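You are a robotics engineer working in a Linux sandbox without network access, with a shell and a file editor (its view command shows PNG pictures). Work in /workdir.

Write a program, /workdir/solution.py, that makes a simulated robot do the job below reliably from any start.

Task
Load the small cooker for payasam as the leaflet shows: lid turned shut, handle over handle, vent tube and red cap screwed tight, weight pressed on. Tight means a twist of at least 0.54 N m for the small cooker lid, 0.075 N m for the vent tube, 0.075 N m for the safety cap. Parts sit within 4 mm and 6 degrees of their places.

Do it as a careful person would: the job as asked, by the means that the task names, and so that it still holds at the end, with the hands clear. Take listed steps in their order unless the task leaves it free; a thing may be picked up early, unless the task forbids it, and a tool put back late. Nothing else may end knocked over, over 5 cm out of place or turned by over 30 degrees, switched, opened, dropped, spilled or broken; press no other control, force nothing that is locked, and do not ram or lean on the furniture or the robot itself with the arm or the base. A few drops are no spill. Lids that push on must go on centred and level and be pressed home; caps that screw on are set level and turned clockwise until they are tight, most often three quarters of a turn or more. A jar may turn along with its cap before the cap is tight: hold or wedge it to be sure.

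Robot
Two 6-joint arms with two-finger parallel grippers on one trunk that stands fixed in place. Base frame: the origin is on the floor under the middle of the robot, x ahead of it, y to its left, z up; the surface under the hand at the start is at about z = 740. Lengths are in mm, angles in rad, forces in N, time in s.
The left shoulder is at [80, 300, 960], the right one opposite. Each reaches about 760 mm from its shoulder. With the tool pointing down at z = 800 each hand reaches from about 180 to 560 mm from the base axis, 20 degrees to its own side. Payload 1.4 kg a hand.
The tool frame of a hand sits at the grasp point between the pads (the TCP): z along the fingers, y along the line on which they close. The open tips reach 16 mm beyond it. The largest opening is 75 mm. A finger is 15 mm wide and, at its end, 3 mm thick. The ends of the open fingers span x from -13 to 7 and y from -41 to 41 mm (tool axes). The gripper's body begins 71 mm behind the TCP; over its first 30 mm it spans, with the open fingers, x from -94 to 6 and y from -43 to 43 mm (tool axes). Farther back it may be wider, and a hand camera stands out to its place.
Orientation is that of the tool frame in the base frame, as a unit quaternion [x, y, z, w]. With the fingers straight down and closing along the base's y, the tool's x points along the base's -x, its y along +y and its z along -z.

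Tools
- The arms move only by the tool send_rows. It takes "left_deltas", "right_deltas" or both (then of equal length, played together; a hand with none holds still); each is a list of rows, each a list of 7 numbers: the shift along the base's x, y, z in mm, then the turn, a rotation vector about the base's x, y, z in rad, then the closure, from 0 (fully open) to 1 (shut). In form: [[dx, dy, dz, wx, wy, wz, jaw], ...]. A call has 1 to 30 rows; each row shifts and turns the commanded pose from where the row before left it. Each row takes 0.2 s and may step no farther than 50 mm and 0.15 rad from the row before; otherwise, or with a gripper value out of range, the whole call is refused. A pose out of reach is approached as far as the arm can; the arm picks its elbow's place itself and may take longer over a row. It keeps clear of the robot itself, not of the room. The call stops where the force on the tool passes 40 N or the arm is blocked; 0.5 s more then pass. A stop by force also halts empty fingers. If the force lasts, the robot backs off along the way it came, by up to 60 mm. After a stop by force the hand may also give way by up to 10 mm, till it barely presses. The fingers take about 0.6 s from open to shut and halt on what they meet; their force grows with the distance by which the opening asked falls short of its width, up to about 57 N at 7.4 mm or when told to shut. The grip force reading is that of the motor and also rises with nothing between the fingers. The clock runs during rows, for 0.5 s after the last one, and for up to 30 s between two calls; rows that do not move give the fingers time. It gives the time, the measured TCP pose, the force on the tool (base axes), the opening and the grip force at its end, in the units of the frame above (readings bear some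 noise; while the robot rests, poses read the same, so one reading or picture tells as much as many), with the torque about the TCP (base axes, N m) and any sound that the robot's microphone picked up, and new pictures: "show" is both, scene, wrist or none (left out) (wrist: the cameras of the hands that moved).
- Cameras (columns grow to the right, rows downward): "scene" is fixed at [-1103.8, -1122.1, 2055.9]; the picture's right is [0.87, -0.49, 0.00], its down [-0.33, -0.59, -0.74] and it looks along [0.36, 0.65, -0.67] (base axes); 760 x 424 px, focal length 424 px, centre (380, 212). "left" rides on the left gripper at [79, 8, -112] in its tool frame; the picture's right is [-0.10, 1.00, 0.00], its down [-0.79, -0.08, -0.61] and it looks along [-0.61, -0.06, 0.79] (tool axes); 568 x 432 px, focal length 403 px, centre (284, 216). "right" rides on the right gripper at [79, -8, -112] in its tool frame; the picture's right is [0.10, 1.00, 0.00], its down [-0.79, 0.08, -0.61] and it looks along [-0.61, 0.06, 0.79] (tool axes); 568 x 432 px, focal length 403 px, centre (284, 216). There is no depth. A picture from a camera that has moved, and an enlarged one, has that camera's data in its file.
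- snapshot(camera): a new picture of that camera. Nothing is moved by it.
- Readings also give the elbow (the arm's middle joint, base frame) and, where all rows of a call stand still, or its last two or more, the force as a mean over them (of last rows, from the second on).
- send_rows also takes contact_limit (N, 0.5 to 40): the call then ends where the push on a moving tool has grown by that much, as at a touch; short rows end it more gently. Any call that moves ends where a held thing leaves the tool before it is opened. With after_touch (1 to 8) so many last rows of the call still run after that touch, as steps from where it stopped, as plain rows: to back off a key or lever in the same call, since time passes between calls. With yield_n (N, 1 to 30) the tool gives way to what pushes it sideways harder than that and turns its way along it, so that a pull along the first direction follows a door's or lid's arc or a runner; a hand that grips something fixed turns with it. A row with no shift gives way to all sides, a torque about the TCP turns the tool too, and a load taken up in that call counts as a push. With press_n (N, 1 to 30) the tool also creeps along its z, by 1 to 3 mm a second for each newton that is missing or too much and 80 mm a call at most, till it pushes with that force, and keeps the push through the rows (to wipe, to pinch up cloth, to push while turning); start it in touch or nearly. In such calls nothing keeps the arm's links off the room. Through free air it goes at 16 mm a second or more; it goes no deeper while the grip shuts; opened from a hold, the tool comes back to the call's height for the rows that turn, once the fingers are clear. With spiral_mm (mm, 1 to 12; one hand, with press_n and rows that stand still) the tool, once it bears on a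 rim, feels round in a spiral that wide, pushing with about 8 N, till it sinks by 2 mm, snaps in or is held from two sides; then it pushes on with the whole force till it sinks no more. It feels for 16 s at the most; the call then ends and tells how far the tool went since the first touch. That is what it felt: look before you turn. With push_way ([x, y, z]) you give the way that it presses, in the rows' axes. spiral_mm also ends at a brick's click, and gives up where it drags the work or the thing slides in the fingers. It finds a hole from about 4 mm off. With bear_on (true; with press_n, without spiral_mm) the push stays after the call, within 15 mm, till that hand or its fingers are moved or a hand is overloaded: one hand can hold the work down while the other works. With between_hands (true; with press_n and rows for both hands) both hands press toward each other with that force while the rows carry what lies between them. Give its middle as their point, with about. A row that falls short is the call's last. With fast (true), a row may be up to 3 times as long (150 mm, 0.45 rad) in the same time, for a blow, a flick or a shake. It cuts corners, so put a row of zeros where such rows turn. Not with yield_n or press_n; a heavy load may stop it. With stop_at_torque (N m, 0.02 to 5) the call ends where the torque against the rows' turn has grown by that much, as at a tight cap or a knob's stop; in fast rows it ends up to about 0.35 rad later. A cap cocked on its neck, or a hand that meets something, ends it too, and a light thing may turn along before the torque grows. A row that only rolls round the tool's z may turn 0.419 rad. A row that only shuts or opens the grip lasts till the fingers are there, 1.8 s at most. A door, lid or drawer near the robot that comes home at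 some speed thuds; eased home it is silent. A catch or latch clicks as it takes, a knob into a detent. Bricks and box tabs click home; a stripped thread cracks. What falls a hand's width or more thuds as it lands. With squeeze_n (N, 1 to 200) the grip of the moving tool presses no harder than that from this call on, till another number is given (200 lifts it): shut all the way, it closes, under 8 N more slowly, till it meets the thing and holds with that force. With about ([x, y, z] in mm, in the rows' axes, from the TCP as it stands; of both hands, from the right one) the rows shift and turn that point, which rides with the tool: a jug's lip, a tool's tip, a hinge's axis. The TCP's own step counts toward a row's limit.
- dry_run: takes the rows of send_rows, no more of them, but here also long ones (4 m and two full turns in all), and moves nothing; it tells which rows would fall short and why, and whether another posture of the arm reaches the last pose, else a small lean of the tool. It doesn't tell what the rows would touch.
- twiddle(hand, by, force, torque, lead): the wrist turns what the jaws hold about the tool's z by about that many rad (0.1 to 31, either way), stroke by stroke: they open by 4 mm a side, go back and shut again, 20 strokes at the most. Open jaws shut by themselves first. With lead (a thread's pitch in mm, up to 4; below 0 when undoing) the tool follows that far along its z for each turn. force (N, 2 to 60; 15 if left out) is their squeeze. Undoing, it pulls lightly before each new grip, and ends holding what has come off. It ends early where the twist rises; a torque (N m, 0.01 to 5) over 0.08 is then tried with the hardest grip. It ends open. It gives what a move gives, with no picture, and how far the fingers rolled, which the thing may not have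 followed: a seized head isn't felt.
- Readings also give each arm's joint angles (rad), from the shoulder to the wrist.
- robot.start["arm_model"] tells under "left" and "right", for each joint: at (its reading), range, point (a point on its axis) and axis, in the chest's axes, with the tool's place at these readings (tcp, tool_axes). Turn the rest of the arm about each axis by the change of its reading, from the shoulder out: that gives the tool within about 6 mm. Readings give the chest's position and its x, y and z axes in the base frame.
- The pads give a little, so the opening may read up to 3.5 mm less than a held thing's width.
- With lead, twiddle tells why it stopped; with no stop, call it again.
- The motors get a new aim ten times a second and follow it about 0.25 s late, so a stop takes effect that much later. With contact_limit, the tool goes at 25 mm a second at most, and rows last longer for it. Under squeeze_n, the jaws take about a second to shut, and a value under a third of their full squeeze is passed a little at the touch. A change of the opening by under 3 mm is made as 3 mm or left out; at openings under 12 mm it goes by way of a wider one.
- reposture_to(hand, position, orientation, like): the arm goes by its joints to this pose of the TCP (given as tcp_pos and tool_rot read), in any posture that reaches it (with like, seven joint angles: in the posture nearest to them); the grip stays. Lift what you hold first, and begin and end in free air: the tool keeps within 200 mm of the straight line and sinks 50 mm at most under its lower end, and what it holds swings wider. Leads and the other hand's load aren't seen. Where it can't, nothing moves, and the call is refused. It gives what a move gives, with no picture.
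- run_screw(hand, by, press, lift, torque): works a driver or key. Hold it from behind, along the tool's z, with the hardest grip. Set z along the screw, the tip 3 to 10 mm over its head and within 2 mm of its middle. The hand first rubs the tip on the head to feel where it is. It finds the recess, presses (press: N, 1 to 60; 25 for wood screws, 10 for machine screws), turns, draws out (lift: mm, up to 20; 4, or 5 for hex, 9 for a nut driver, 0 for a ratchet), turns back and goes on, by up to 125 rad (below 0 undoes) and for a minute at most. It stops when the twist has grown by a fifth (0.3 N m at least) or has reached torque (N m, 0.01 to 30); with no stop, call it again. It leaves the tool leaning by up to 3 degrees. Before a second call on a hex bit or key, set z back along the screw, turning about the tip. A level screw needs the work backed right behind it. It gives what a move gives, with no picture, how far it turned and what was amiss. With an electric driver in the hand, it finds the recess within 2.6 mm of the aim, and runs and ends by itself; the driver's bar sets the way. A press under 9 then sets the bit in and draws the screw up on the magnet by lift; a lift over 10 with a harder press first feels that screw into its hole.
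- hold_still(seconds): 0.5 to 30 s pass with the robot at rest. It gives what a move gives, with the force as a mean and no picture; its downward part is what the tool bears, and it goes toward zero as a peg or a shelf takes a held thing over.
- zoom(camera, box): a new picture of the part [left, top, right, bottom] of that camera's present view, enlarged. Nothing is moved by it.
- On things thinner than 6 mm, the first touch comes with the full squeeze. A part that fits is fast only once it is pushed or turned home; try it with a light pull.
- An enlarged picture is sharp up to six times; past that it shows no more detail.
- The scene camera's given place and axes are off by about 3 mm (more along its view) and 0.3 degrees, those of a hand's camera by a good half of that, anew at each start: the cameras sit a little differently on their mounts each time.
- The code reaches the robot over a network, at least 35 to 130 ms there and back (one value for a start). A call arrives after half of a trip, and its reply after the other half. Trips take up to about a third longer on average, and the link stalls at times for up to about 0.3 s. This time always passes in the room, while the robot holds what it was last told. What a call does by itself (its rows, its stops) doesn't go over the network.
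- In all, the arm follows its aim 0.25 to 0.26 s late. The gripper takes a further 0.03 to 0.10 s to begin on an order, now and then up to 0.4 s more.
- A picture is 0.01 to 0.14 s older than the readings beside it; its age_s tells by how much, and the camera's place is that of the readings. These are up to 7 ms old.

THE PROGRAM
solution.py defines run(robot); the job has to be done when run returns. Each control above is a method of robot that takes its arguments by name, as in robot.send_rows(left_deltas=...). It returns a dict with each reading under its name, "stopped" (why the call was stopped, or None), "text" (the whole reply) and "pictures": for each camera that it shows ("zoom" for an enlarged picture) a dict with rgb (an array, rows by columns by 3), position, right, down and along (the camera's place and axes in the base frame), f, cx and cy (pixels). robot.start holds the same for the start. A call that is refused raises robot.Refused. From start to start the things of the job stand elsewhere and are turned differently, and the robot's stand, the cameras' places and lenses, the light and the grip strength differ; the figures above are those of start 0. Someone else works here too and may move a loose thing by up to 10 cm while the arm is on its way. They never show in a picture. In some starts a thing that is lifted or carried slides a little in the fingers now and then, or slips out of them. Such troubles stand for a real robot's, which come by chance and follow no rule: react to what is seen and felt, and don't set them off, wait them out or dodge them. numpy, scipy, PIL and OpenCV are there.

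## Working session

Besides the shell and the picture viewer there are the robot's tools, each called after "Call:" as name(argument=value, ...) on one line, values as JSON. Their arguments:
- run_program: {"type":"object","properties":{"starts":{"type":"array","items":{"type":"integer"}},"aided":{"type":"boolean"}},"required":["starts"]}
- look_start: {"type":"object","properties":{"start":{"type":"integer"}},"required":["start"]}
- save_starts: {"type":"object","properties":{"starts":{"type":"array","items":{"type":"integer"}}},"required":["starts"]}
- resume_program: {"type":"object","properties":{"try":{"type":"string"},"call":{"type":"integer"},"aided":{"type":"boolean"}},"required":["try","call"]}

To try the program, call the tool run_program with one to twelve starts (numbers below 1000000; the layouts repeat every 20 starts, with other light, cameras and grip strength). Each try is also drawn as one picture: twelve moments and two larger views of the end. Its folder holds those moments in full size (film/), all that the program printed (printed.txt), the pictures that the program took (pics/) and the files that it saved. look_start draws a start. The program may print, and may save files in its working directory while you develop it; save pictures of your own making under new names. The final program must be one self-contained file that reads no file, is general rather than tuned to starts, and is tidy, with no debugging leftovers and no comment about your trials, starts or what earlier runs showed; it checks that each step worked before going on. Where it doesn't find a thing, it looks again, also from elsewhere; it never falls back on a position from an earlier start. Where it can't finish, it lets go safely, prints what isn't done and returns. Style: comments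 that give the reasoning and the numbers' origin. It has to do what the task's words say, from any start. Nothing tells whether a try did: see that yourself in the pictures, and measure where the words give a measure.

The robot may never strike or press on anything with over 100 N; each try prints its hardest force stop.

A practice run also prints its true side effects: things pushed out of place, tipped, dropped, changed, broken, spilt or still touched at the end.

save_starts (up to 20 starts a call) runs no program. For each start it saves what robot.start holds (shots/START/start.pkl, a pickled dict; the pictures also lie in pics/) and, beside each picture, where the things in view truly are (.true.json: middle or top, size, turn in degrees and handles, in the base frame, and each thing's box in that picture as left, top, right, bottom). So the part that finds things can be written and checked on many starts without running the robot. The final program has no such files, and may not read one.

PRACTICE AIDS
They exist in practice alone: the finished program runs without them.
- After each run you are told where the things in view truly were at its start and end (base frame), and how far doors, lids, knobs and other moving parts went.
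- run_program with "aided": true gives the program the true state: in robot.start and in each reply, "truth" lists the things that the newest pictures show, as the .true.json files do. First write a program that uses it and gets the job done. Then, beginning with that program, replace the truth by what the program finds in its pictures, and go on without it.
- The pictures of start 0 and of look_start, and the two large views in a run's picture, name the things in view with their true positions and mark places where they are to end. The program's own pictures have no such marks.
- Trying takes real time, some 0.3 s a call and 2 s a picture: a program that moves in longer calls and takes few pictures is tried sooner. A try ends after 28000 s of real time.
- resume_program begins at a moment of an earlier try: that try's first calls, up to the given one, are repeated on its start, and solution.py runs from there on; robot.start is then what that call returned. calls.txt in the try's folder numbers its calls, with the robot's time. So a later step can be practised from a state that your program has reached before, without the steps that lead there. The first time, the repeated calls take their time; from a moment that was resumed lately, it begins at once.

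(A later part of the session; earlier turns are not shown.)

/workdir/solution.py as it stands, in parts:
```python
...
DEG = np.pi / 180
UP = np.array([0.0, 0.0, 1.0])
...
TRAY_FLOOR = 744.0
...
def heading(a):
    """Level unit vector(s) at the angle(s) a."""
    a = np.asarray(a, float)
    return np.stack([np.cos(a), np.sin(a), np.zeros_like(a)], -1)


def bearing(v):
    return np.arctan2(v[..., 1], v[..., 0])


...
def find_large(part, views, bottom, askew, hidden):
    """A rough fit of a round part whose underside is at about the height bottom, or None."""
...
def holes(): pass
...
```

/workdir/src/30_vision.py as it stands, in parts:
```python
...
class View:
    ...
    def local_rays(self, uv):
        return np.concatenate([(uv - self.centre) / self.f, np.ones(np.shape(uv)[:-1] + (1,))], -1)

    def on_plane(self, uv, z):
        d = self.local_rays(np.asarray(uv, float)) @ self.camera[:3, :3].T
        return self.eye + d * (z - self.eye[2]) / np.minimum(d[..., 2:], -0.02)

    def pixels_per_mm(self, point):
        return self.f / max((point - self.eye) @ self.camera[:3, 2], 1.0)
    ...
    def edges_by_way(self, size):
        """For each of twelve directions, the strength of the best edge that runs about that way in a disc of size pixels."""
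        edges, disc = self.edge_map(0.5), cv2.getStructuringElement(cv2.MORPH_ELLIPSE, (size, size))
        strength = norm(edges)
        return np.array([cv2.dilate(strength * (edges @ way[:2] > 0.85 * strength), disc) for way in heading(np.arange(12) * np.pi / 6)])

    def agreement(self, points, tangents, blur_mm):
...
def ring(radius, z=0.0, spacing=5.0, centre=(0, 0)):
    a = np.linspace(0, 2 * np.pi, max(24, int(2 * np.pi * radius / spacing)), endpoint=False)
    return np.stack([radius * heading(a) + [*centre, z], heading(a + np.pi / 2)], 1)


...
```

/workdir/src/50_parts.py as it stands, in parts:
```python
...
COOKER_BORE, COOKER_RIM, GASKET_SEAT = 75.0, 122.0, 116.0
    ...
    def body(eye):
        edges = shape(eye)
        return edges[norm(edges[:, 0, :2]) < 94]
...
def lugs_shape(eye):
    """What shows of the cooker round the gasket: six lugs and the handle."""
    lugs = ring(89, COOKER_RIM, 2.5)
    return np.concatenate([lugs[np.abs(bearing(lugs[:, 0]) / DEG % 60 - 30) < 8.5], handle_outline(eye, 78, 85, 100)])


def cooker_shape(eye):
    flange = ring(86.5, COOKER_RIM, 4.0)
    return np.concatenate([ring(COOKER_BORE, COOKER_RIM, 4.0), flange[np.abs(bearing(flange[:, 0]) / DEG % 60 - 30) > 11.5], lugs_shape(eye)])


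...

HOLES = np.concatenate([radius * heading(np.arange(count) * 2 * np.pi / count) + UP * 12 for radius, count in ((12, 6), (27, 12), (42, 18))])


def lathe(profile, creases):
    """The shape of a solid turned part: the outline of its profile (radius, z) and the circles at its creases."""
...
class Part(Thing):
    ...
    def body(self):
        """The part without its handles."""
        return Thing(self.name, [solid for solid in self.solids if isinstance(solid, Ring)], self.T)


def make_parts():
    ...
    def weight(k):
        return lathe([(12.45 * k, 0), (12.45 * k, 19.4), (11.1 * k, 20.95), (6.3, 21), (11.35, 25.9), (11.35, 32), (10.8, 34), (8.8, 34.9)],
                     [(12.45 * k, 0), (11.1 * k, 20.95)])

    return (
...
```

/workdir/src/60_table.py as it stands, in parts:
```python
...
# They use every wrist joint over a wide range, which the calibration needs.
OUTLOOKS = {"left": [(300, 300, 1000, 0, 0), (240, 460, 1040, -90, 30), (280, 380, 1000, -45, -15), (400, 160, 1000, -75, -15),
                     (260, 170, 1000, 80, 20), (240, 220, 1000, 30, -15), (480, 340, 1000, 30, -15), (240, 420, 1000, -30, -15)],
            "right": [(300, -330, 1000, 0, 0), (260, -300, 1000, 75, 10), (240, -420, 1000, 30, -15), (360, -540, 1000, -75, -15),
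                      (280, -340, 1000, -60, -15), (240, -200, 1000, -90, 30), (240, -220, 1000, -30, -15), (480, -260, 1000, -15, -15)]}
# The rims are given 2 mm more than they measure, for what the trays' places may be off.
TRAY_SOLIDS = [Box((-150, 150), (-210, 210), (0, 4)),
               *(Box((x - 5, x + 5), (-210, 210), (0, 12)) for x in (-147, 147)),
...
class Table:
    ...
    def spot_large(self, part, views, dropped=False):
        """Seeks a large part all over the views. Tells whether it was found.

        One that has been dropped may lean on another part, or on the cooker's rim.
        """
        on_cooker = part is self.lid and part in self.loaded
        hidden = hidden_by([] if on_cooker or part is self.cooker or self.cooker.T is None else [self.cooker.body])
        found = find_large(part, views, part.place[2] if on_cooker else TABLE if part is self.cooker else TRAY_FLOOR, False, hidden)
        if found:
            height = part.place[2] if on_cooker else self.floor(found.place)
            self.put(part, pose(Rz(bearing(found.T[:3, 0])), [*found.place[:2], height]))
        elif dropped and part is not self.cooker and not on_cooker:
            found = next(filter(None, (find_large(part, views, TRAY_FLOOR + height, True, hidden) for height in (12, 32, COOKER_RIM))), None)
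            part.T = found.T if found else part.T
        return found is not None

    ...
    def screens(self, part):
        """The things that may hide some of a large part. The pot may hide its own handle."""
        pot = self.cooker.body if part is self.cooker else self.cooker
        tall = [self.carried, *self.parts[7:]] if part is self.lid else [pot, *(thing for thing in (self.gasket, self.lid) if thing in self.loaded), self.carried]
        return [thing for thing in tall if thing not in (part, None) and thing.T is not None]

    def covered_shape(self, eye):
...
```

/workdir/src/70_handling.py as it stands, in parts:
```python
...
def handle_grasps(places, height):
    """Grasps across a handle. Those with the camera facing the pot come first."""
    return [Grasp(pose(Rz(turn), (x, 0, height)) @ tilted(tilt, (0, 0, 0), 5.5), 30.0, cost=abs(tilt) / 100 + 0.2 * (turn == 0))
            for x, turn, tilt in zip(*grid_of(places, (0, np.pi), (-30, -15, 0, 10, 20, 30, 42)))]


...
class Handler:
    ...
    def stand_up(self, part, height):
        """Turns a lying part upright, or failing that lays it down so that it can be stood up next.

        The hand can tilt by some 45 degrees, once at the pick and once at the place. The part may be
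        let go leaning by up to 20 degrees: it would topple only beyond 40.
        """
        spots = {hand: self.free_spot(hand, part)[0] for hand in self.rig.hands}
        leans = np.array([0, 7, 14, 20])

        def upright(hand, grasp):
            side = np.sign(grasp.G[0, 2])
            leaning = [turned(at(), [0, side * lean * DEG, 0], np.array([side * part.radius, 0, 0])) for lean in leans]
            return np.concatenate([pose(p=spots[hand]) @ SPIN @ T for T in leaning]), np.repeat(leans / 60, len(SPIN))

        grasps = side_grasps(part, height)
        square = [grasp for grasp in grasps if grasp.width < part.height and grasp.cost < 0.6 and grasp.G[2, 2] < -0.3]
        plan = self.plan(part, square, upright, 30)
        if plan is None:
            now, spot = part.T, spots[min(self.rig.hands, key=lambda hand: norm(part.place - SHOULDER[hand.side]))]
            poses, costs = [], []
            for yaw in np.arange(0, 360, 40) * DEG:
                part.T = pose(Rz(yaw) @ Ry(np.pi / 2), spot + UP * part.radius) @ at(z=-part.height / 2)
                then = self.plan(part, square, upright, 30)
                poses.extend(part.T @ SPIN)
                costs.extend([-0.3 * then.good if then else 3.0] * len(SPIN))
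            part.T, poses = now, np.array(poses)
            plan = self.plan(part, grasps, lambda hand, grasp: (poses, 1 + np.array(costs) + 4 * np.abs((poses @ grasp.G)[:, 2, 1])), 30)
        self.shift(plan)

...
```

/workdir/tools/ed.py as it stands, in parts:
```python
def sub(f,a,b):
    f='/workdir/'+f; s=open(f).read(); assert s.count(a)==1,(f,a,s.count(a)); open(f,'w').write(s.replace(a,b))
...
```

```bash
cd /workdir && sed -n 1,330p src/80_steps.py
```

```text
# ---------------------------------------------------------------- the job

class Layer:
    """How a round part goes into or onto the cooker.

    seat is the height of its underside there, over the cooker's, and within how far off its axis it may
    be left. push is where the fingertips slide it: how far ahead of its axis, and how high.
    The gripper's body fits into the pot only if the hand leans inward, and the part with it, by lean
    degrees. wall is where it is pinched: radius, top, depth and thickness. From there its far side
    droops by up to droop mm. Let go, it drifts toward that side by drift mm times its slope.
    """

    def __init__(self, seat, within, push, lean=0, wall=None, droop=0, drift=0):
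        self.seat, self.within, self.push, self.lean, self.wall, self.drift = seat, within, push, lean, wall, drift
        self.rise = max(30, COOKER_RIM + 15 + droop - seat)

    def grasps(self, tilts):
        if self.wall:
            return pinches(*self.wall, tilts)
        return [Grasp(tilted(tilt, (0, 0, 20), 7), 19.0, cost=tilt / 200) for tilt in tilts]  # by the knob


PAN_WALL = (53.3, 36, 10.5, 3)
LAYERS = {"grid": Layer(4, 2.2, (0, 11), 13, (58.5, 18, 7.5, 3), 15, 5),
          "dal pan": Layer(16, 2.0, (51.2, 30), 9, PAN_WALL, 5, 9),
          "jaggery pan": Layer(47, 2.4, (51.2, 30), 3, PAN_WALL, 5),
          "pan cover": Layer(76.5, 2.6, (-10, 17)),
          "gasket": Layer(GASKET_SEAT, 2.3, (70, 2), 0, (77.5, 10.5, 5.5, 13), 20)}
LID_SEAT = 112.0
CAUGHT = 20 * DEG       # the lid turns that far before its stud slips in the fingers
SPANNED = 18 * DEG      # handles that far apart fit between the open fingers with 4 mm to spare on each side
HANDLE_WAY = 140 * DEG  # the cooker's handle points between the arms, where the left one can bring the lid


class Post:
    """What a small part goes onto: its place x along the lid, and the heights over the boss there of its tip
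    and of the part's seat. beneath are the edges (radius, height) that still show under the part.
    waist is where the part is held when it lies.
    """

    def __init__(self, x, tip, seat, beneath, waist):
        self.x, self.tip, self.seat, self.beneath, self.waist = x, tip, seat, beneath, waist


POSTS = {"vent tube": Post(0, 9, 0, [(10.4, 0), (10.4, -2)], 9), "red cap": Post(OUTER_STUD, 9, 0, [(10.4, 0)], 8),
         "weight": Post(0, 32, 18, [(10, 13), (10, 0), (10.4, -2)], 14)}


def stroke(way):
    """The angle of a stroke along poses 5 degrees apart; the wrist rolls by little more than 200 degrees."""
    return np.clip(5 * len(way) - 5, 5, 200) * DEG


def strain(places):
    """How far the arms have to stretch to a cooker at the places. The right one needs more in hand, for the screws."""
    return np.maximum(norm((places - SHOULDER["left"])[..., :2]) - 100, norm((places - SHOULDER["right"])[..., :2]))


class Job:
    """The steps of the job. Each can be begun again after trouble, and returns only when it sees its work done."""

    def __init__(self, robot):
        self.rig = Rig(robot)
        self.table = Table(self.rig)
        self.handler = Handler(self.table)
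        self.cooker, *self.layers, self.lid, self.vent, self.cap, self.weight = self.table.parts
        self.plans = {}    # for each layer, the plan by which it was put in
        self.misses = []   # for each time that the jaggery pan rode on the rim below, the direction of its low side

    # ------------------------------------------------------------ the cooker's place

    def station(self):
        """The best place that the cooker can slide to between the trays."""
        table, cooker = self.table, self.cooker
        places = cooker.place + np.stack(grid_of(np.arange(-250, 101, 5.0), np.arange(-150, 151, 5.0), 0), 1)
        way = cooker.place + (places - cooker.place) * np.linspace(0.2, 1, 5)[:, None, None]
        others = table.things(cooker, *table.loaded, *table.furniture)
        room = np.min([table.off_trays(way)] + [distance(thing.solids, thing.T, way + UP * 10) - 10 for thing in others], (0, 1))
        # The pot's radius is 78 mm. It stays wholly on the table, its handle clear of the robot.
        free = (room > min(88, table.off_trays(cooker.place))) & (inside(table.top, places) > 80) & (places[:, 0] > 335)
        places = np.vstack([places[free], cooker.place])
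        return places[(strain(places) + 0.15 * norm(places - cooker.place)).argmin()]

    def draw_near(self):
        """Slides the cooker by its handle to where both arms can work on it, and gives a view of it there."""
        table, handler, cooker = self.table, self.handler, self.cooker
        for _ in range(4):
            view = table.locate(cooker)
            goal = pose(Rz(HANDLE_WAY), self.station())
            turned_well = self.lid in table.loaded or abs(wrap(cooker.yaw - HANDLE_WAY)) < 15 * DEG
            if turned_well and strain(cooker.place) < max(410, strain(goal[:3, 3]) + 30) and cooker.place[0] > 310:
                return view
            way = line(pose(Rz(cooker.yaw), cooker.place), goal, 8.0, 0.04)
            others = table.things(cooker, *table.loaded)

            def ends(hand, grasp):
                """As far along the way as this hand and grasp get."""
                count = int(np.cumprod(merit(hand, (way @ grasp.G)[:, None], others, 5, opening=grasp.opening) > -np.inf).sum())
                return way[max(count, 1) - 1][None], 3 * (1 - count / len(way)) if count else np.inf

            plan = handler.plan(cooker, handle_grasps((115, 140, 165), 102 if self.lid in table.loaded else 92), ends, riders=table.loaded)
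            if plan is None:
                raise Trouble("no hand can take the cooker's handle")
            end = plan.place @ inv(plan.grasp.G)
            handler.reach_for(plan)
            start = pose(Rz(cooker.yaw), cooker.place)
            stopped = plan.hand.follow(line(start, end, 8.0, 0.04) @ inv(start) @ plan.hand.tool)
            table.put(cooker, plan.hand.tool @ inv(plan.pick) @ start)
            table.put(cooker, pose(Rz(cooker.yaw), [*cooker.place[:2], TABLE]))
            plan.hand.open_to(plan.grasp.opening)
            handler.rise(plan.hand)
            if stopped:
                raise Trouble("the cooker would not slide")
        raise Trouble("the cooker does not come to a good place")

    # ------------------------------------------------------------ grid, pans, cover and gasket

    def aim(self, part):
        """Where a layer's underside belongs. It nests in the layer below, so it goes halfway to that one's axis."""
        aim = self.cooker.place + UP * LAYERS[part.name].seat
        index = self.layers.index(part)
        return aim + (0.5 * (self.layers[index - 1].place - aim) * [1, 1, 0] if 0 < index < 4 else 0)

    def put_in(self, part):
        """Takes a layer from the table to its seat, or only brings it within reach."""
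        table, handler, cooker, layer = self.table, self.handler, self.cooker, LAYERS[part.name]

        def seats(hand, grasp):
            side = np.sign(grasp.G[1, 3])
            return pose(p=self.aim(part)) @ SPIN @ turned(at(), [side * layer.lean * DEG, 0, 0], np.array([0, -side * 50.0, 0])), 0.0

        plan = handler.plan(part, layer.grasps((0, 10, 15, 20, 25, 30)), seats, layer.rise, need=-1)
        if plan is None:
            return handler.bring_closer(part, layer.grasps((0, 15, 30, 38, 45)))
        hand, self.plans[part] = plan.hand, plan
        handler.fetch(plan)
        handler.peek(hand, raised(plan.place, layer.rise))
        handler.carry(hand, raised(self.landing(plan), layer.rise))
        hand.settle(raised(self.landing(plan), layer.rise), 1.0, 2)
        if part is not table.gasket:
            # With the hand 22 mm inside the pot, a third of the rim shows, and the arm errs as it will at the seat.
            lower(hand, raised(self.landing(plan), max(12, TABLE + 100 - plan.place[2, 3])))
            view = hand.look()
            part.T = view.tool @ inv(plan.G)
            found = table.fit_large(cooker, view, (3, 3, 1), 0, True)
            if borne_out(found, 0.3, points=15):
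                table.put(cooker, shifted(cooker.T, (found.place - cooker.place) * [1, 1, 0]))
        handler.set_down(self.landing(plan))
        part.T = pose(p=self.aim(part))
        handler.rise(hand, layer.rise + 10)

    def landing(self, plan):
        """The tool pose at which to let go of a layer. It droops from the pinch, touches with its low edge, and falls flat.

        The arm errs much the same each time, so a pan that has missed its nest is aimed 2 mm toward the side that was low.
        """
        part, hanging = plan.part, plan.place @ inv(plan.G)
        slope = hanging[:3, 2] * [1, 1, 0]
        lands = hanging[:3, 3] + LAYERS[part.name].drift * slope - UP * (part.radius - 6) * norm(slope)
        return shifted(plan.place, self.aim(part) - lands + 2 * sum(self.misses) * (part.face == "brown"))

    def inspect(self, part, view):
        """Notes a layer's pose in a view into the cooker, and tells whether it is there at all."""
        guess = pose(p=self.cooker.place + UP * LAYERS[part.name].seat)
        top = UP * part.circles[0][1]
        near, far = (fit_part(part, view, guess, shifts, turns, apply(guess, top), hidden_by([self.cooker]))
                     for shifts, turns in (((4, 4, 2), (2, 2, 0)), ((14, 14, 6), (6, 6, 0))))
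        # Glare can widen a pan's rim till only one of its edges fits. The food's colour vouches for it then.
        for found, least in (near, FOUND), (far, 0.5), (near, 0.27 if part.face in ("yellow", "brown") else FOUND):
            if borne_out(found, least) and looks_like(part, view, apply(found.T, top)):
                part.T = found.T
                return True
        return False

    def rides(self, part):
        """Whether the jaggery pan's foot stands on the dal pan's rim at one side.

        That tilts it by 3 to 5 degrees, which shows only from aslant; seated, it seems to lean by up to 1.5.
        Each miss adds to the limit, lest a trick of the light keeps the pan going to and fro.
        """
        table, cooker = self.table, self.cooker
        off, view = part.place - cooker.place, table.look_at(part.middle, 250, 32 * DEG)
        seen = view and table.measure(cooker, view, aslant=True) and self.inspect(part, view)
        part.T = shifted(part.T, (cooker.place + off - part.place) * ([0.5, 0.5, 0] if seen else 1))  # the mean of both looks
        return angle_between(part.T[:3, 2], UP) > (1.7 + 0.25 * len(self.misses)) * DEG

    def sits_right(self, part, grace):
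        """Whether a layer is on its seat. One that rides on the rim below is 5 mm higher there, and over 2.3 mm aside."""
        layer, index = LAYERS[part.name], self.layers.index(part)
        off = part.place - self.cooker.place - UP * layer.seat
        nested = not 0 < index < 4 or norm((part.place - self.layers[index - 1].place)[:2]) < 2.5 + grace
        level = angle_between(part.T[:3, 2], UP) < (2.5 + grace) * DEG
        return nested and level and off[2] < 4.5 + grace and norm(off[:2]) < min(3.2, layer.within + grace)

    def dip(self, hand, part, goal, opening):
        """Takes the fingers toward a tool pose at a layer in the pot. Gives that pose as a last look has corrected it."""
        table, cooker, rise, was = self.table, self.cooker, LAYERS[part.name].rise, self.cooker.place
        table.park(self.rig.other(hand))
        hand.open_to(opening)
        if part.face == "holed":  # down there the camera does not see the grid, and the gripper has little room
            self.handler.peek(hand, raised(goal, rise))
        above = shifted(goal, cooker.place - was + UP * rise)
        table.go(hand, above)
        hand.settle(above, 1.0, 2)
        if part.face != "holed":
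            hand.move(raised(goal, 22), 10, contact_limit=18)
            found = fit_part(part, hand.look(), part.T, (3, 3, 2), (0, 0, 0), part.middle, hidden_by([cooker]))
            if not borne_out(found, 0.27, points=15):
                raise Trouble(f"the {part.name} is not where it was")
            table.put(cooker, shifted(cooker.T, (found.place - part.place) * [1, 1, 0]))
        return shifted(goal, cooker.place - was)

    def take_out(self, plan):
        """Takes a pan that rides on the rim below back to the table, and sees that the pan below still sits right.

        If pushed, it would only drag that one along. So it would if pinched elsewhere than where it was let go,
        since the flat pads swing it round.
        """
        handler, part, home, meant = self.handler, plan.part, plan.pick, plan.place @ inv(plan.grasp.G)
        lying = pose(swing(meant[:3, 2], part.T[:3, 2]) @ meant[:3, :3], part.place)
        pinch = pose(plan.place[:3, :3], apply(lying, plan.grasp.G[:3, 3]))
        again = Plan(part, plan.hand, plan.grasp, self.dip(plan.hand, part, pinch, 13), home, plan.good)
        handler.close_on(again)
        self.misses.append(unit(part.T[:3, 2] * [1, 1, 0]))
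        handler.lift(again, LAYERS[part.name].rise)
        again.pick = home
        handler.let_go()
        self.load(self.layers[self.layers.index(part) - 1])

    def nudge(self, part, way, lag):
        """Slides a layer along way with the shut fingers. The soft arm has to aim farther by lag.

        They push at its rim from the inside. They don't get to the grid's rim, so they press on its plate and drag it.
        """
        layer = LAYERS[part.name]
        (radius, height), dragged = layer.push, part.face == "holed"
        poses, costs = fingertips(unit(way))
        poses = shifted(poses, self.aim(part) + radius * unit(way) + UP * height)
        run_up, things, options = 0 if dragged else 8 * unit(way), self.table.things(part), []
        for hand in self.rig.hands:
            for off in (0, 15, 30) if dragged else (0,):
                ends = shifted(poses, poses[:, :3, 0] * [off, off, 0])
                cost = costs + off / 100 - merit(hand, ends[:, None], things, -1, 8, opening=0)
                options.append((*best_descent(hand, shifted(ends, -way - run_up), layer.rise, things, -1, 8, cost, opening=0), hand))
        start, good, hand = max(options, key=lambda option: option[1])
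        if good == -np.inf:
            raise Trouble(f"the {part.name} sits off its place and no hand can get at it")
        if lower(hand, self.dip(hand, part, start, 0)) > 6:
            raise Trouble(f"the fingers don't get down to the {part.name}")
        hand.slide(run_up + way + lag * unit(way), **(dict(press_n=3, push_way=[0, 0, -1]) if dragged else {}))
        self.handler.rise(hand, layer.rise + 10)

    def load(self, part):
        """Gets a layer into its place. The longer that takes, the nearer to the task's 4 mm it is let be."""
        lag, way = 4.0 if part.face == "holed" else 1.5, np.zeros(3)
        self.table.unload(part)
        for count in range(9):
            grace = 0.25 * max(count - 1, 0)
            if not self.inspect(part, self.draw_near()):
                self.table.locate(part)
                self.put_in(part)
            elif part.face == "brown" and part in self.plans and self.rides(part):
                self.take_out(self.plans[part])
            elif self.sits_right(part, grace):
                part.T = pose(p=[*part.place[:2], TABLE + LAYERS[part.name].seat])
                return self.table.loaded.append(part)
            else:
                way, before = (self.aim(part) - part.place) * [1, 1, 0], way
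                lag = np.clip(lag + way @ unit(before), 0, 10)  # by as much as the last nudge fell short
                self.nudge(part, way, lag)
        raise Trouble(f"the {part.name} does not come to sit right")

    # ------------------------------------------------------------ the lid

    def lid_seat(self, turn):
        return pose(Rz(self.cooker.yaw + turn), self.cooker.place + UP * LID_SEAT)

    def see_lid(self):
        """Finds the lid, and notes how it is turned if it lies on the cooker. Tells whether it is seated there."""
        table, cooker, lid = self.table, self.cooker, self.lid

        def on_cooker(view):
            found = fit_turned(lid.shape, view, lid.T, (5, 5, 4), (3, 3, 3), lid.middle)
            return borne_out(found, handle=True) and found.place[2] > TABLE + LID_SEAT - 6 and found

        view = lid in table.loaded and table.look_over(lid)
        table.unload(lid)
        found = (view and on_cooker(view)) or on_cooker(table.locate(lid))
        if not found:
            return False
        tilt = angle_between(found.T[:3, 2], UP) / DEG
        seated = tilt < 2.0 and found.place[2] < TABLE + LID_SEAT + 4.5
        # Its skirt centres a seated lid on the cooker. One that rides on the rim has to go toward its high side,
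        # the farther the more it leans: 4 degrees go with 3 to 8 mm, 10 with 18.
        axis = found.place - (0 if seated else max(2.5, 2.2 * tilt - 5) * unit(found.T[:3, 2] * [1, 1, 0]))
        table.put(cooker, pose(Rz(cooker.yaw), [*axis[:2], TABLE]))
        table.loaded.append(lid)
        lid.T = self.lid_seat(bearing(found.T[:3, 0]) - cooker.yaw) if seated else found.T
        return seated

    @property
    def apart(self):
        """How far the lid has yet to turn."""
        return wrap(self.lid.yaw - self.cooker.yaw)

    def see_handles(self, hand):
        """Notes how lid and cooker are turned, as a hand over their handles sees it."""
        view, cooker, lid = hand.look(), self.cooker, self.lid
        if not self.table.measure(lid, view):
            raise Trouble("the cooker is not where it was")
        shape, hidden, on_top = lambda eye: handle_outline(eye, 84, 85, 100), hidden_by([lid]), lid.T

        def score(T):
            points, tangents = seen_edges(shape, view, T, hidden)
            return view.closeness(points, tangents, 0.8).sum() if len(points) else 0

        guess = max(pose(Rz(lid.yaw + np.arange(-42, 12, 0.7) * DEG), cooker.place), key=score)
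        found = fit(shape, [view], guess, (0.7, 0.7, 1.5), (0, 0, 0.7), hidden=hidden)
        if found.support > FOUND and found.count > 12:  # once in line, the cooker's handle does not show
            self.table.put(cooker, pose(Rz(bearing(apply(found.T, [130, 0, 0]) - cooker.place)), cooker.place))
            lid.T = on_top

    def put_lid_on(self):
        """Sets the lid on level with its arrow over the cooker's handle, and turns it as far as the stud lets.

        Its lugs catch only if it is turned before it is let go. In the hand it fills the
        camera's view, so the cooker is measured before the lid is fetched.
        """
```

```bash
cd /workdir && sed -n 331,640p src/80_steps.py; cat src/90_run.py
```

```text
        table, handler, lid = self.table, self.handler, self.lid
        if lid not in table.loaded:
            self.load(table.gasket)  # a lid that has failed may have pushed it

        def seat(hand, grasp):
            return self.lid_seat(ARROW)[None], 0.5 * (hand.margin(self.lid_seat(ARROW - CAUGHT) @ grasp.G) < 0.02)

        plan = handler.plan(lid, stud_grasps(), seat, 40)
        if plan is None:
            return self.put_lid_aside()
        hand = plan.hand
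        if lid not in table.loaded:
            table.park(self.rig.other(hand))
            handler.peek(hand, raised(plan.place, 40))
        handler.fetch(plan)
        goal = self.lid_seat(ARROW) @ plan.G
        handler.carry(hand, raised(goal, 30))
        hand.settle(raised(goal, 30), 1.0, 2)
        if lower(hand, raised(goal, -2.5)) > 15:
            raise Trouble("the lid met something on its way down")
        way = np.array([turned(hand.tool, -UP * angle, self.cooker.place) for angle in np.linspace(0, CAUGHT, 9)])
        hand.follow(hand.within_reach(way), stop_at_torque=0.45)
        handler.check_grip()
        handler.release(self.lid_seat(bearing((hand.tool @ inv(plan.G))[:3, 0]) - self.cooker.yaw))
        table.loaded.append(lid)
        handler.rise(hand)

    def put_lid_aside(self):
        self.handler.bring_closer(self.lid, stud_grasps(), HANDLE_WAY + ARROW)

    def over_handles(self, plan, height):
        if plan is None:
            raise Trouble("no hand can reach the handles")
        self.table.park(self.rig.other(plan.hand))
        plan.hand.open_to(FULL_OPENING)
        self.table.go(plan.hand, raised(plan.pick, height))
        self.see_handles(plan.hand)
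        return plan.hand

    def swing_lid(self, turn):
        """Pushes the lid's handle round till it is that far from shut, unless the cooker turns along.

        Loose fingers can't tilt the lid, as a grip could.
        """
        lid = self.lid
        plan = self.handler.plan(lid, handle_grasps((140, 160), 13), lambda hand, grasp: (self.lid_seat(turn)[None], 0.0))
        hand = self.over_handles(plan, HOVER)
        hand.open_to(plan.grasp.opening)
        if lower(hand, lid.T @ plan.grasp.G) > 4:
            raise Trouble("the fingers don't get round the lid's handle")
        hand.open_to(34)
        hand.follow(line(lid.T, self.lid_seat(turn), turn=0.025) @ plan.grasp.G)
        lid.T = self.lid_seat(turn)
        hand.open_to(FULL_OPENING)
        self.handler.rise(hand)
        self.see_handles(hand)

    def tighten_lid(self):
        """Squeezes the two handles into line, and then the lid against its stop. Gives the fingers' opening there.

        For the second squeeze the fingers lean by 12 degrees, so that one bears on the lid's handle alone and
        the other on the cooker's. 8 N at 112 mm from the axis is a twist of 0.9 N m, well over what is asked.
        """
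        table, cooker, lid, hinge = self.table, self.cooker, self.lid, UP * 107
        grasps = [Grasp(pose(Rz(turn), hinge + [x, 0, 0]) @ tilted(tilt, (0, 0, 0), 20), 30, 45, cost=(x + abs(tilt) / 3) / 30)
                  for x, turn, tilt in zip(*grid_of((112, 118, 125, 135), (0, np.pi), (-30, -15, 0, 15, 30, 40)))]
        leaning = turned(at(), [12 * DEG, 0, 0], hinge)
        both = Part("handles", cooker.solids, cooker.shape, cooker.circles)
        both.T = pose(Rz(cooker.yaw + self.apart / 2), cooker.place)
        plan = self.handler.plan(both, grasps, lambda hand, grasp: ((both.T @ leaning)[None], 0.0), 60, riders=[cooker, *table.loaded])
        hand = self.over_handles(plan, 65)
        if self.apart > SPANNED + 2 * DEG:
            return np.inf
        between = pose(Rz(cooker.yaw + self.apart / 2), cooker.place)
        if lower(hand, between @ plan.grasp.G) > 5:
            raise Trouble("the fingers don't get round both handles")
        in_line = hand.grip(16)
        hand.open_to(54)
        hand.move(between @ leaning @ plan.grasp.G, 5)
        hand.settle(between @ leaning @ plan.grasp.G, 1.0, 2)
        at_stop = hand.grip(8)
        hand.open_to(FULL_OPENING)
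        hand.move(between @ plan.grasp.G, 5)
        table.put(cooker, between)
        lid.T = self.lid_seat(0)
        self.handler.rise(hand, 65)
        self.see_handles(hand)
        return at_stop if in_line < 34 else np.inf

    def close_lid(self):
        # The handles are 30 mm wide. Slanted across both they measure about 37 mm, or under 34 if the lid slides on.
        least = 34.0
        for count in range(14):
            if not self.see_lid():
                shifted_in_vain = self.lid in self.table.loaded and count % 4 == 3
                self.put_lid_aside() if shifted_in_vain else self.put_lid_on()
            elif self.apart > SPANNED:
                self.swing_lid(ARROW - CAUGHT - 4 * DEG)
            elif (opening := self.tighten_lid()) < least:
                self.swing_lid(ARROW + 3 * DEG)
                if self.apart > SPANNED:  # it had not caught, and is set on anew
                    self.put_lid_on()
                else:                     # it is tight enough to drag the cooker along
                    least = 0
            elif opening < 41 and abs(self.apart) < 4 * DEG:
                return
        raise Trouble("the lid does not turn shut")

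    # ------------------------------------------------------------ vent tube, cap and weight

    def seat(self, part):
        post = POSTS[part.name]
        return apply(self.lid.T, [post.x, 0, BOSS_TOP + post.seat])

    def sweep(self, hand, part, grasp):
        """The longest run of tool poses, 5 degrees apart and clockwise, that hold a part on its post with a grasp."""
        seat = self.seat(part)
        poses = pose(Rz(bearing(seat - SHOULDER[hand.side]) - np.arange(-130, 131, 5) * DEG), seat) @ grasp.G
        good = (hand.margin(raised(poses, 5)) > 0.07) & (clearance(hand, poses, self.table.things(part), 38) > -1.5)
        run = max((k[good[k]] for k in np.split(np.arange(len(good)), np.nonzero(~good)[0])), key=len)
        # It has to begin where the hand can come down from above.
        return poses[run[np.cumsum(hand.margin(raised(poses[run], HOVER)) > 0.04) > 0]]

    def post_shape(self, part):
        """The shape of what a part goes onto, with its origin on the boss."""
        return self.vent.shape if part is self.weight else STUD

    def on_post(self, part, view):
        """How far over its seat a small part sits on its post, or None if it is not there. Notes its place.

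        That height is read off the edges that show beneath the part, which takes a view from aslant.
        """
        post, seat = POSTS[part.name], self.seat(part)
        close = view.hand.zoom(seat + UP * (part.height - post.seat) / 2, 36)
        found = fit(part.shape, [close], pose(p=seat + UP * 2), (2.5, 2.5, 3), (3, 3, 0), grain=0.25)
        bare = fit(self.post_shape(part), [close], pose(p=seat - UP * post.seat), (2.5, 2.5, 2), grain=0.25)
        if not (is_red(close, found) if part.face == "red" else borne_out(found, max(0.3, bare.support))):
            return None
        self.table.put(self.lid, shifted(self.lid.T, (found.place - seat) * [0.7, 0.7, 0]))
        part.T = pose(p=self.seat(part))
        edges = np.concatenate([ring(radius, z - post.seat, 1.0) for radius, z in post.beneath])
        edges = edges[edges[:, 0, :2] @ unit((close.eye - seat)[:2]) > 4]
        seated, _ = best_of(edges, raised(found.T, -np.arange(0, post.tip - post.seat - 4.5, 0.25)[:, None]), [close], 0.1)
        return found.place[2] - seated[2, 3]

    def is_on(self, part, view):
        """Whether a small part is on its post. Where a view of the lid leaves that post out, it takes another."""
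        if not view.sees(self.seat(part) + part.corners).all():
            view = self.table.look_at(self.seat(part), 220, 20 * DEG)
            if not (view and self.table.measure(self.lid, view, aslant=True)):
                raise Trouble(f"the place of the {part.name} is out of sight")
        return self.on_post(part, view) is not None

    def slip_on(self, part):
        """Takes an upright part and slips it over its post. Gives the plan by which it is still held, or None."""
        table, handler, post = self.table, self.handler, POSTS[part.name]

        def starts(hand, grasp):
            """A screw is set on with the wrist wound back. The tool is tilted only where it would not reach otherwise."""
            poses = self.sweep(hand, part, grasp)
            to_go = np.arange(len(poses), 0, -1) * 5 * DEG
            if len(poses) < 12:
                return at()[None], np.inf
            return poses @ inv(grasp.G), 0.0 if part is self.weight else 0.3 * np.maximum(220 * DEG - to_go, 0)

        plan = handler.plan(part, top_grasps(part), starts, need=-2)
        if plan is None:
            return handler.bring_closer(part, top_grasps(part, (-24, -12, 0, 15, 30, 42), 10, (0, 3, 6)))
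        hand, hover = plan.hand, UP * (post.tip - post.seat + 2.5 * part.radius)  # from there the post's tip shows
        yaw = (plan.place @ inv(plan.grasp.G))[:3, :3]
        handler.fetch(plan)
        handler.carry(hand, shifted(plan.place, hover))
        for phase in range(4):
            hand.settle(pose(yaw, self.seat(part) + hover) @ plan.grasp.G, 1.0, 2)
            if not table.measure(self.lid, hand.look(), aslant=True):
                raise Trouble("the cooker is not where it was")
            close = hand.zoom(self.seat(part) + 0.75 * hover, 32)
            handler.regard(close)
            foot = self.seat(part) - UP * post.seat
            found = fit(self.post_shape(part), [close], pose(p=foot), (2, 2, 0.3), hidden=hidden_by([part]), grain=0.25)
            if borne_out(found, 0.3):  # where glare hides the post, the lid's outline has to do
                foot = found.place
            over = pose(swing(part.T[:3, 2], UP) @ part.T[:3, :3], foot + UP * (post.tip + 2)) @ plan.G
            # The hole leaves 1 mm of play and lets the part sink 5 mm; failing that, it is sought round about.
            for offset in (np.zeros(3), *(1.5 * heading(np.arange(3) * 2.1 + phase))):
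                lower(hand, shifted(over, offset))
                hand.settle(shifted(over, offset), 0.6, 3)
                hand.sink(7)
                if hand.tool[2, 3] < over[2, 3] - 4.6:
                    handler.check_grip()
                    return plan
                hand.sink(-10)
        raise Trouble(f"the {part.name} does not find its place")

    def bring(self, part):
        """Gets a small part from wherever it lies onto its post. Gives the plan by which it is still held."""
        for _ in range(6):
            self.table.locate(part)
            if part.T[2, 2] < 0.9:
                self.handler.stand_up(part, POSTS[part.name].waist)
                continue
            plan = self.slip_on(part)
            if plan:
                return plan
        raise Trouble(f"the {part.name} can't be brought to its place")

    def twist(self, hand, part, angle):
        """Turns the hand clockwise about the part's post, lets go and rolls back."""
        start, count = hand.tool, int(angle / (8 * DEG)) + 1
        way = [turned(start, -UP * angle * k / count, self.seat(part)) for k in range(1, count + 1)]
        hand.follow([*way, way[-1]], stop_at_torque=0.45)
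        torque = hand.read("ft_torque")[2]
        hand.open_to(2 * part.radius + 18)
        done = int(norm(gap(start, hand.tool)[1]) / angle * count) if angle < np.pi else count
        hand.follow([*way[:done][::-2], start, start])
        return torque

    def reach_round(self, part):
        """Puts the open fingers round a part that is on its post. Gives the hand and its grasp."""
        table = self.table
        options = [(hand, grasp) for hand in self.rig.hands for grasp in top_grasps(part)]
        hand, grasp = max(options, key=lambda option: len(self.sweep(option[0], part, option[1])) - 30 * option[1].cost)
        if len(self.sweep(hand, part, grasp)) < 12:
            raise Trouble(f"no hand can reach the {part.name}")
        table.park(self.rig.other(hand))
        hand.open_to(2 * part.radius + 18)
        table.go(hand, raised(self.sweep(hand, part, grasp)[0], HOVER))
        if not table.measure(self.lid, hand.look(), aslant=True):
            raise Trouble("the cooker is not where it was")
        if lower(hand, raised(self.sweep(hand, part, grasp)[0], 3)) > 4:
            raise Trouble(f"the fingers don't get round the {part.name}")
        return hand, grasp

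    def start_thread(self, part):
        """Brings a part to its stud and gives it a first stroke, pressing lightly. Gives the hand and its grasp."""
        plan = self.bring(part)
        hand, way = plan.hand, self.sweep(plan.hand, part, plan.grasp)
        self.handler.held = self.table.carried = None
        part.T = pose(p=self.seat(part))
        hand.sink(2)
        self.twist(hand, part, stroke(way[np.abs(way - hand.tool)[:, :3, :3].sum((1, 2)).argmin():]))
        hand.sink(-2)
        return hand, plan.grasp

    def wind(self, part, hand, grasp):
        """Screws a part down till it sinks no more, and ends with a short stroke in a hard grip.

        A stroke takes it down by 0.7 mm. Held with 8 N, it slips in the fingers once it is on its seat.
        Gives by how much the last stroke's twist passed that of the others, which shows the wrist's own friction.
        """
        before, twists = np.inf, []
        for count in range(16):
            height = self.on_post(part, hand.look())
            if height is None:
                raise Trouble(f"the {part.name} is no longer on its stud")
            down, before = before - 0.4 < height < 1.5, height
            way = raised(self.sweep(hand, part, grasp), min(height, 4))
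            hand.settle(way[0], 0.8, 3)
            if abs(hand.grip(200 if down else 8 if count < 8 else 12) - 2 * part.radius) > 4:
                raise Trouble(f"the fingers did not close on the {part.name} as they should")
            if height > 3.5:  # the thread has not caught yet
                hand.sink(2)
            twists.append(self.twist(hand, part, 40 * DEG if down else stroke(way)))
            if down:
                self.table.put(self.lid, turned(self.lid.T, -UP * 12 * DEG, part.place))
                self.handler.rise(hand, 60)
                return twists[-1] - np.mean(twists[:-1])
        raise Trouble(f"the {part.name} does not screw down")

    def screw_on(self, part):
        """Screws the vent tube or the cap on.

        It is tight when the twist has grown by 0.12 N m, well over what is asked, or has turned the whole cooker along.
        """
        for _ in range(4):
            there = self.is_on(part, self.draw_near())
            yaw = self.lid.yaw
            twist = self.wind(part, *(self.reach_round(part) if there else self.start_thread(part)))
            if self.is_on(part, self.table.locate(self.lid)) and (twist > 0.12 or wrap(yaw - self.lid.yaw) > 6 * DEG):
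                self.table.loaded.append(part)
                return
        raise Trouble(f"the {part.name} does not get tight")

    def press_on(self, part):
        """Presses the weight onto the vent tube. Such a fit takes up to 25 N."""
        for _ in range(3):
            hand = self.reach_round(part)[0] if self.is_on(part, self.draw_near()) else self.bring(part).hand
            self.handler.held = self.table.carried = None
            part.T = pose(p=self.seat(part))
            hand.grip()
            hand.send(hand.rest(15), press_n=28, push_way=[0, 0, -1])
            hand.sink(-4)
            hand.open_to(2 * part.radius + 18)
            height = self.on_post(part, hand.look())
            self.handler.rise(hand, 60)
            if height is not None and height < 1.5:
                self.table.loaded.append(part)
                return
        raise Trouble("the weight does not go home")


# ---------------------------------------------------------------- the run

TRIES = 6


def attempt(job, step, *arguments):
    """Does a step and tells whether it worked. After trouble it lets go and begins again, with a fresh look.

    A picture with next to nothing in it can make a fit fail in its numbers, which is trouble like any other.
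    """
    for count in range(TRIES + 2):  # the last rounds only let go
        try:
            if count:
                job.handler.let_go()
            if count >= TRIES:
                break
            if count in (2, 4) and job.table.top is not None:
                job.table.look_round()
            step(*arguments)
            return True
        except (Trouble, job.rig.robot.Refused, ValueError, IndexError, cv2.error) as trouble:
            print(f"Trouble: {trouble}.")
            job.table.shun()
    return False


def run(robot):
    job = Job(robot)
    steps = [("find the parts", job.table.survey),
             *((f"put the {part.name} in place", job.load, part) for part in job.layers),
             ("turn the lid shut", job.close_lid),
             ("screw on the vent tube", job.screw_on, job.vent),
             ("screw on the red cap", job.screw_on, job.cap),
             ("press on the weight", job.press_on, job.weight),
             ("take the hands clear", job.table.park, *job.rig.hands)]
    while steps and attempt(job, *steps[0][1:]):
        steps.pop(0)
    print("Not done: " + "; ".join(step[0] for step in steps) + "." if steps else "Done.")
```

```bash
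cd /workdir && cat tools/ed.py && cat > /tmp/t1.py <<'EOF'
import sys; sys.path.insert(0,'tools')
from ed import *
sub('src/30_vision.py','''    def on_plane(self, uv, z):
        d = self.local_rays(np.asarray(uv, float)) @ self.camera[:3, :3].T
        return self.eye + d * (z - self.eye[2]) / np.minimum(d[..., 2:], -0.02)

''','')
sub('src/30_vision.py','''        return np.array([cv2.dilate(strength * (edges @ way[:2] > 0.85 * strength), disc) for way in heading(np.arange(12) * np.pi / 6)])
''','''        ways = heading(np.arange(12) * np.pi / 6)[:, :2]
        return np.array([cv2.dilate(strength * (edges @ way > 0.85 * strength), disc) for way in ways])
''')
sub('src/50_parts.py','''    return np.concatenate([ring(COOKER_BORE, COOKER_RIM, 4.0), flange[np.abs(bearing(flange[:, 0]) / DEG % 60 - 30) > 11.5], lugs_shape(eye)])
''','''    between_lugs = flange[np.abs(bearing(flange[:, 0]) / DEG % 60 - 30) > 11.5]
    return np.concatenate([ring(COOKER_BORE, COOKER_RIM, 4.0), between_lugs, lugs_shape(eye)])
''')
sub('src/50_parts.py','''HOLES = np.concatenate([radius * heading(np.arange(count) * 2 * np.pi / count) + UP * 12 for radius, count in ((12, 6), (27, 12), (42, 18))])
''','''# The middles of the grid's holes.
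HOLES = np.concatenate([radius * heading(np.arange(count) * 2 * np.pi / count) + UP * 12
                        for radius, count in ((12, 6), (27, 12), (42, 18))])
''')
sub('src/50_parts.py','''        return lathe([(12.45 * k, 0), (12.45 * k, 19.4), (11.1 * k, 20.95), (6.3, 21), (11.35, 25.9), (11.35, 32), (10.8, 34), (8.8, 34.9)],
                     [(12.45 * k, 0), (11.1 * k, 20.95)])
''','''        body = [(12.45 * k, 0), (12.45 * k, 19.4), (11.1 * k, 20.95)]
        return lathe([*body, (6.3, 21), (11.35, 25.9), (11.35, 32), (10.8, 34), (8.8, 34.9)], body[::2])
''')
sub('src/60_table.py','''OUTLOOKS = {"left": [(300, 300, 1000, 0, 0), (240, 460, 1040, -90, 30), (280, 380, 1000, -45, -15), (400, 160, 1000, -75, -15),
                     (260, 170, 1000, 80, 20), (240, 220, 1000, 30, -15), (480, 340, 1000, 30, -15), (240, 420, 1000, -30, -15)],
            "right": [(300, -330, 1000, 0, 0), (260, -300, 1000, 75, 10), (240, -420, 1000, 30, -15), (360, -540, 1000, -75, -15),
                      (280, -340, 1000, -60, -15), (240, -200, 1000, -90, 30), (240, -220, 1000, -30, -15), (480, -260, 1000, -15, -15)]}
''','''OUTLOOKS = {
    "left": [(300, 300, 1000, 0, 0), (240, 460, 1040, -90, 30), (280, 380, 1000, -45, -15), (400, 160, 1000, -75, -15),
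             (260, 170, 1000, 80, 20), (240, 220, 1000, 30, -15), (480, 340, 1000, 30, -15), (240, 420, 1000, -30, -15)],
    "right": [(300, -330, 1000, 0, 0), (260, -300, 1000, 75, 10), (240, -420, 1000, 30, -15), (360, -540, 1000, -75, -15),
              (280, -340, 1000, -60, -15), (240, -200, 1000, -90, 30), (240, -220, 1000, -30, -15), (480, -260, 1000, -15, -15)]}
''')
sub('src/60_table.py','''            found = next(filter(None, (find_large(part, views, TRAY_FLOOR + height, True, hidden) for height in (12, 32, COOKER_RIM))), None)
''','''            fits = (find_large(part, views, TRAY_FLOOR + height, True, hidden) for height in (12, 32, COOKER_RIM))
            found = next(filter(None, fits), None)
''')
sub('src/60_table.py','''        tall = [self.carried, *self.parts[7:]] if part is self.lid else [pot, *(thing for thing in (self.gasket, self.lid) if thing in self.loaded), self.carried]
        return [thing for thing in tall if thing not in (part, None) and thing.T is not None]
''','''        tall = self.parts[7:] if part is self.lid else [pot, *(thing for thing in (self.gasket, self.lid) if thing in self.loaded)]
        return [thing for thing in (*tall, self.carried) if thing not in (part, None) and thing.T is not None]
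''')
sub('src/70_handling.py','''            plan = self.plan(part, grasps, lambda hand, grasp: (poses, 1 + np.array(costs) + 4 * np.abs((poses @ grasp.G)[:, 2, 1])), 30)
''','''            plan = self.plan(part, grasps, lambda hand, grasp: (poses, costs + 4 * np.abs((poses @ grasp.G)[:, 2, 1])), 30)
''')
sub('src/70_handling.py','''            part.T, poses = now, np.array(poses)
''','''            part.T, poses, costs = now, np.array(poses), 1 + np.array(costs)
''')
sub('src/80_steps.py','''            plan = handler.plan(cooker, handle_grasps((115, 140, 165), 102 if self.lid in table.loaded else 92), ends, riders=table.loaded)
''','''            grasps = handle_grasps((115, 140, 165), 102 if self.lid in table.loaded else 92)
            plan = handler.plan(cooker, grasps, ends, riders=table.loaded)
''')
EOF
python3 /tmp/t1.py && cat src/*.py > solution.py && python3 -c "import solution" && awk 'length>136{print FILENAME": "FNR": "length}' solution.py; python3 -m pyflakes solution.py 2>&1 | head; wc solution.py
```

```text
def sub(f,a,b):
    f='/workdir/'+f; s=open(f).read(); assert s.count(a)==1,(f,a,s.count(a)); open(f,'w').write(s.replace(a,b))
def between(f,a,b,new):
    f='/workdir/'+f; s=open(f).read(); i=s.index(a); j=s.index(b,i) if b else len(s); open(f,'w').write(s[:i]+new+s[j:])
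python3.13: No module named pyflakes
  2598  17278 132712 solution.py
```

Call:
run_program(starts=[200,206])

```text
start 200: the program ran to its end; ended at 1496 s after 734 calls; force stops 0; side effects: none; picture: runs/062_start200/film.png
truly, at the start (base frame, mm): small cooker middle [395.0, -180.0, 801.0], turned 180.0 degrees; cooker grid middle [454.0, 11.0, 753.0], turned 84.0 degrees; dal pan middle [310.0, -365.0, 762.0], turned 90.0 degrees; jaggery pan middle [460.0, -365.0, 762.0], turned 90.0 degrees; pan cover middle [295.0, 29.0, 757.0], turned 84.0 degrees; rubber gasket middle [439.0, -609.0, 749.0], turned -110.0 degrees; small cooker lid middle [397.0, 215.0, 769.0], turned -96.0 degrees; vent tube middle [561.0, -339.0, 750.0], turned 65.0 degrees; safety cap middle [418.0, -455.0, 751.0], turned -110.0 degrees; whistle weight middle [222.0, -461.0, 752.0], turned 89.0 degrees; green tray middle [390.0, 159.0, 746.0], turned -96.0 degrees; green tray middle [385.0, -505.0, 746.0], turned -90.0 degrees
truly, at the end (base frame, mm): small cooker middle [326.0, -104.0, 801.0], turned 121.0 degrees; small cooker lid middle [323.0, -101.0, 877.0], turned 122.0 degrees; vent tube middle [348.0, -141.0, 909.0], turned -2.0 degrees; safety cap middle [376.0, -185.0, 901.0], turned -4.0 degrees; whistle weight middle [348.0, -141.0, 929.0], turned 162.0 degrees; green tray middle [385.0, -505.0, 746.0], turned -90.0 degrees; green tray middle [390.0, 159.0, 746.0], turned -96.0 degrees
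Done.

start 206: the program ran to its end; ended at 1392 s after 671 calls; force stops 0; side effects: none; picture: runs/062_start206/film.png
truly, at the start (base frame, mm): small cooker middle [420.0, -178.0, 801.0], turned 178.0 degrees; cooker grid middle [522.0, 6.0, 753.0], turned 91.0 degrees; dal pan middle [360.0, -365.0, 762.0], turned 90.0 degrees; jaggery pan middle [510.0, -365.0, 762.0], turned 90.0 degrees; pan cover middle [362.0, 3.0, 757.0], turned 91.0 degrees; rubber gasket middle [435.0, -605.0, 749.0], turned 90.0 degrees; small cooker lid middle [437.0, 201.0, 769.0], turned -89.0 degrees; vent tube middle [567.0, -447.0, 754.0], turned 124.0 degrees; safety cap middle [383.0, -451.0, 751.0], turned -130.0 degrees; whistle weight middle [271.0, -458.0, 752.0], turned 80.0 degrees; green tray middle [439.0, 144.0, 746.0], turned -89.0 degrees; green tray middle [435.0, -505.0, 746.0], turned -90.0 degrees
truly, at the end (base frame, mm): small cooker middle [314.0, -128.0, 801.0], turned 129.0 degrees; small cooker lid middle [310.0, -124.0, 877.0], turned 129.0 degrees; vent tube middle [341.0, -162.0, 909.0], turned -74.0 degrees; whistle weight middle [341.0, -162.0, 929.0], turned -30.0 degrees; green tray middle [435.0, -505.0, 746.0], turned -90.0 degrees; green tray middle [439.0, 144.0, 746.0], turned -89.0 degrees
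Done.
```

View /workdir/runs/062_start200/film.png

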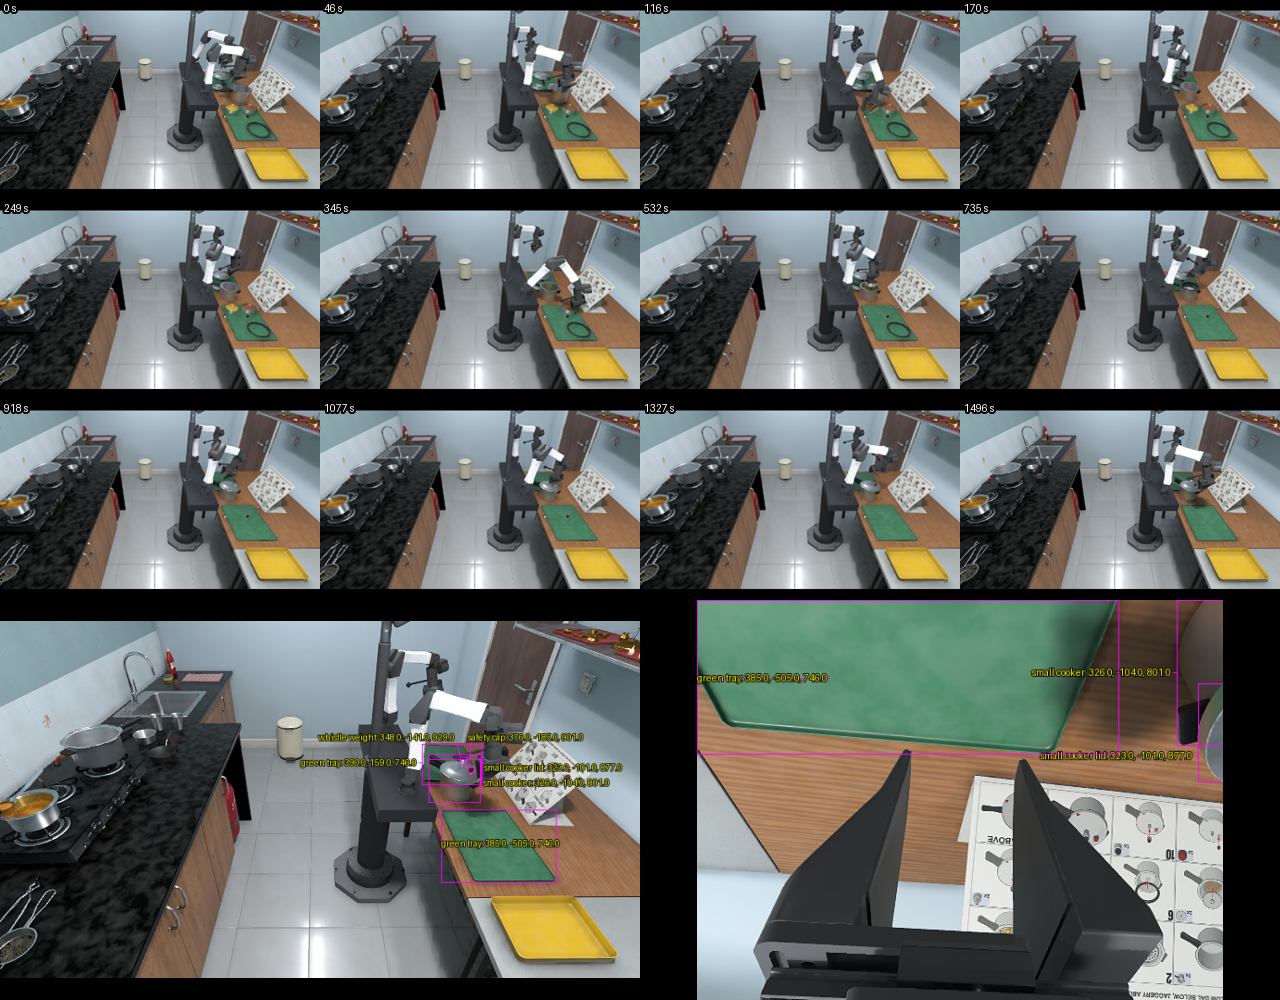

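```bash
cd /workdir && ls runs/062_start200 runs/062_start200/film; cat runs/062_start200/printed.txt; ls runs/062_start200/pics | wc -l; tail -5 runs/062_start200/calls.txt | cut -c1-300; cat tools/pics.py
```

```text
runs/062_start200:
calls.txt
film
film.png
pics
printed.txt
solution.py

runs/062_start200/film:
00_0s.png
01_46s.png
02_116s.png
03_170s.png
04_249s.png
05_345s.png
06_532s.png
07_735s.png
08_918s.png
09_1077s.png
10_1327s.png
11_1496s.png
Done.
358
730 1486.8 s send_rows
731 1487.5 s send_rows
732 1487.6 s zoom
733 1490.2 s send_rows
734 1495.6 s send_rows
import sys; sys.path.insert(0,'tools')
from dev import *
st,log,ex=pickle.load(open(f'runs/{sys.argv[1]}/log.pkl','rb'))
P=[(i+1,p) for i,(n,kw,r) in enumerate(log) for k,p in (r.get('pictures') or {}).items() if k!='scene']
sel=[int(a) for a in sys.argv[4:]]
if sel: P=[p for p in P if p[0] in sel]
print([p[0] for p in P]); ims=[]
for i,p in P[:24]:
    im=np.ascontiguousarray(cv2.resize(p['rgb'],(568,432))[::-1,::-1]); cv2.putText(im,str(i),(5,30),0,1,(255,255,0),2); ims.append(im)
sheet(ims,int(sys.argv[2]),'a',float(sys.argv[3]),flip=False)
```

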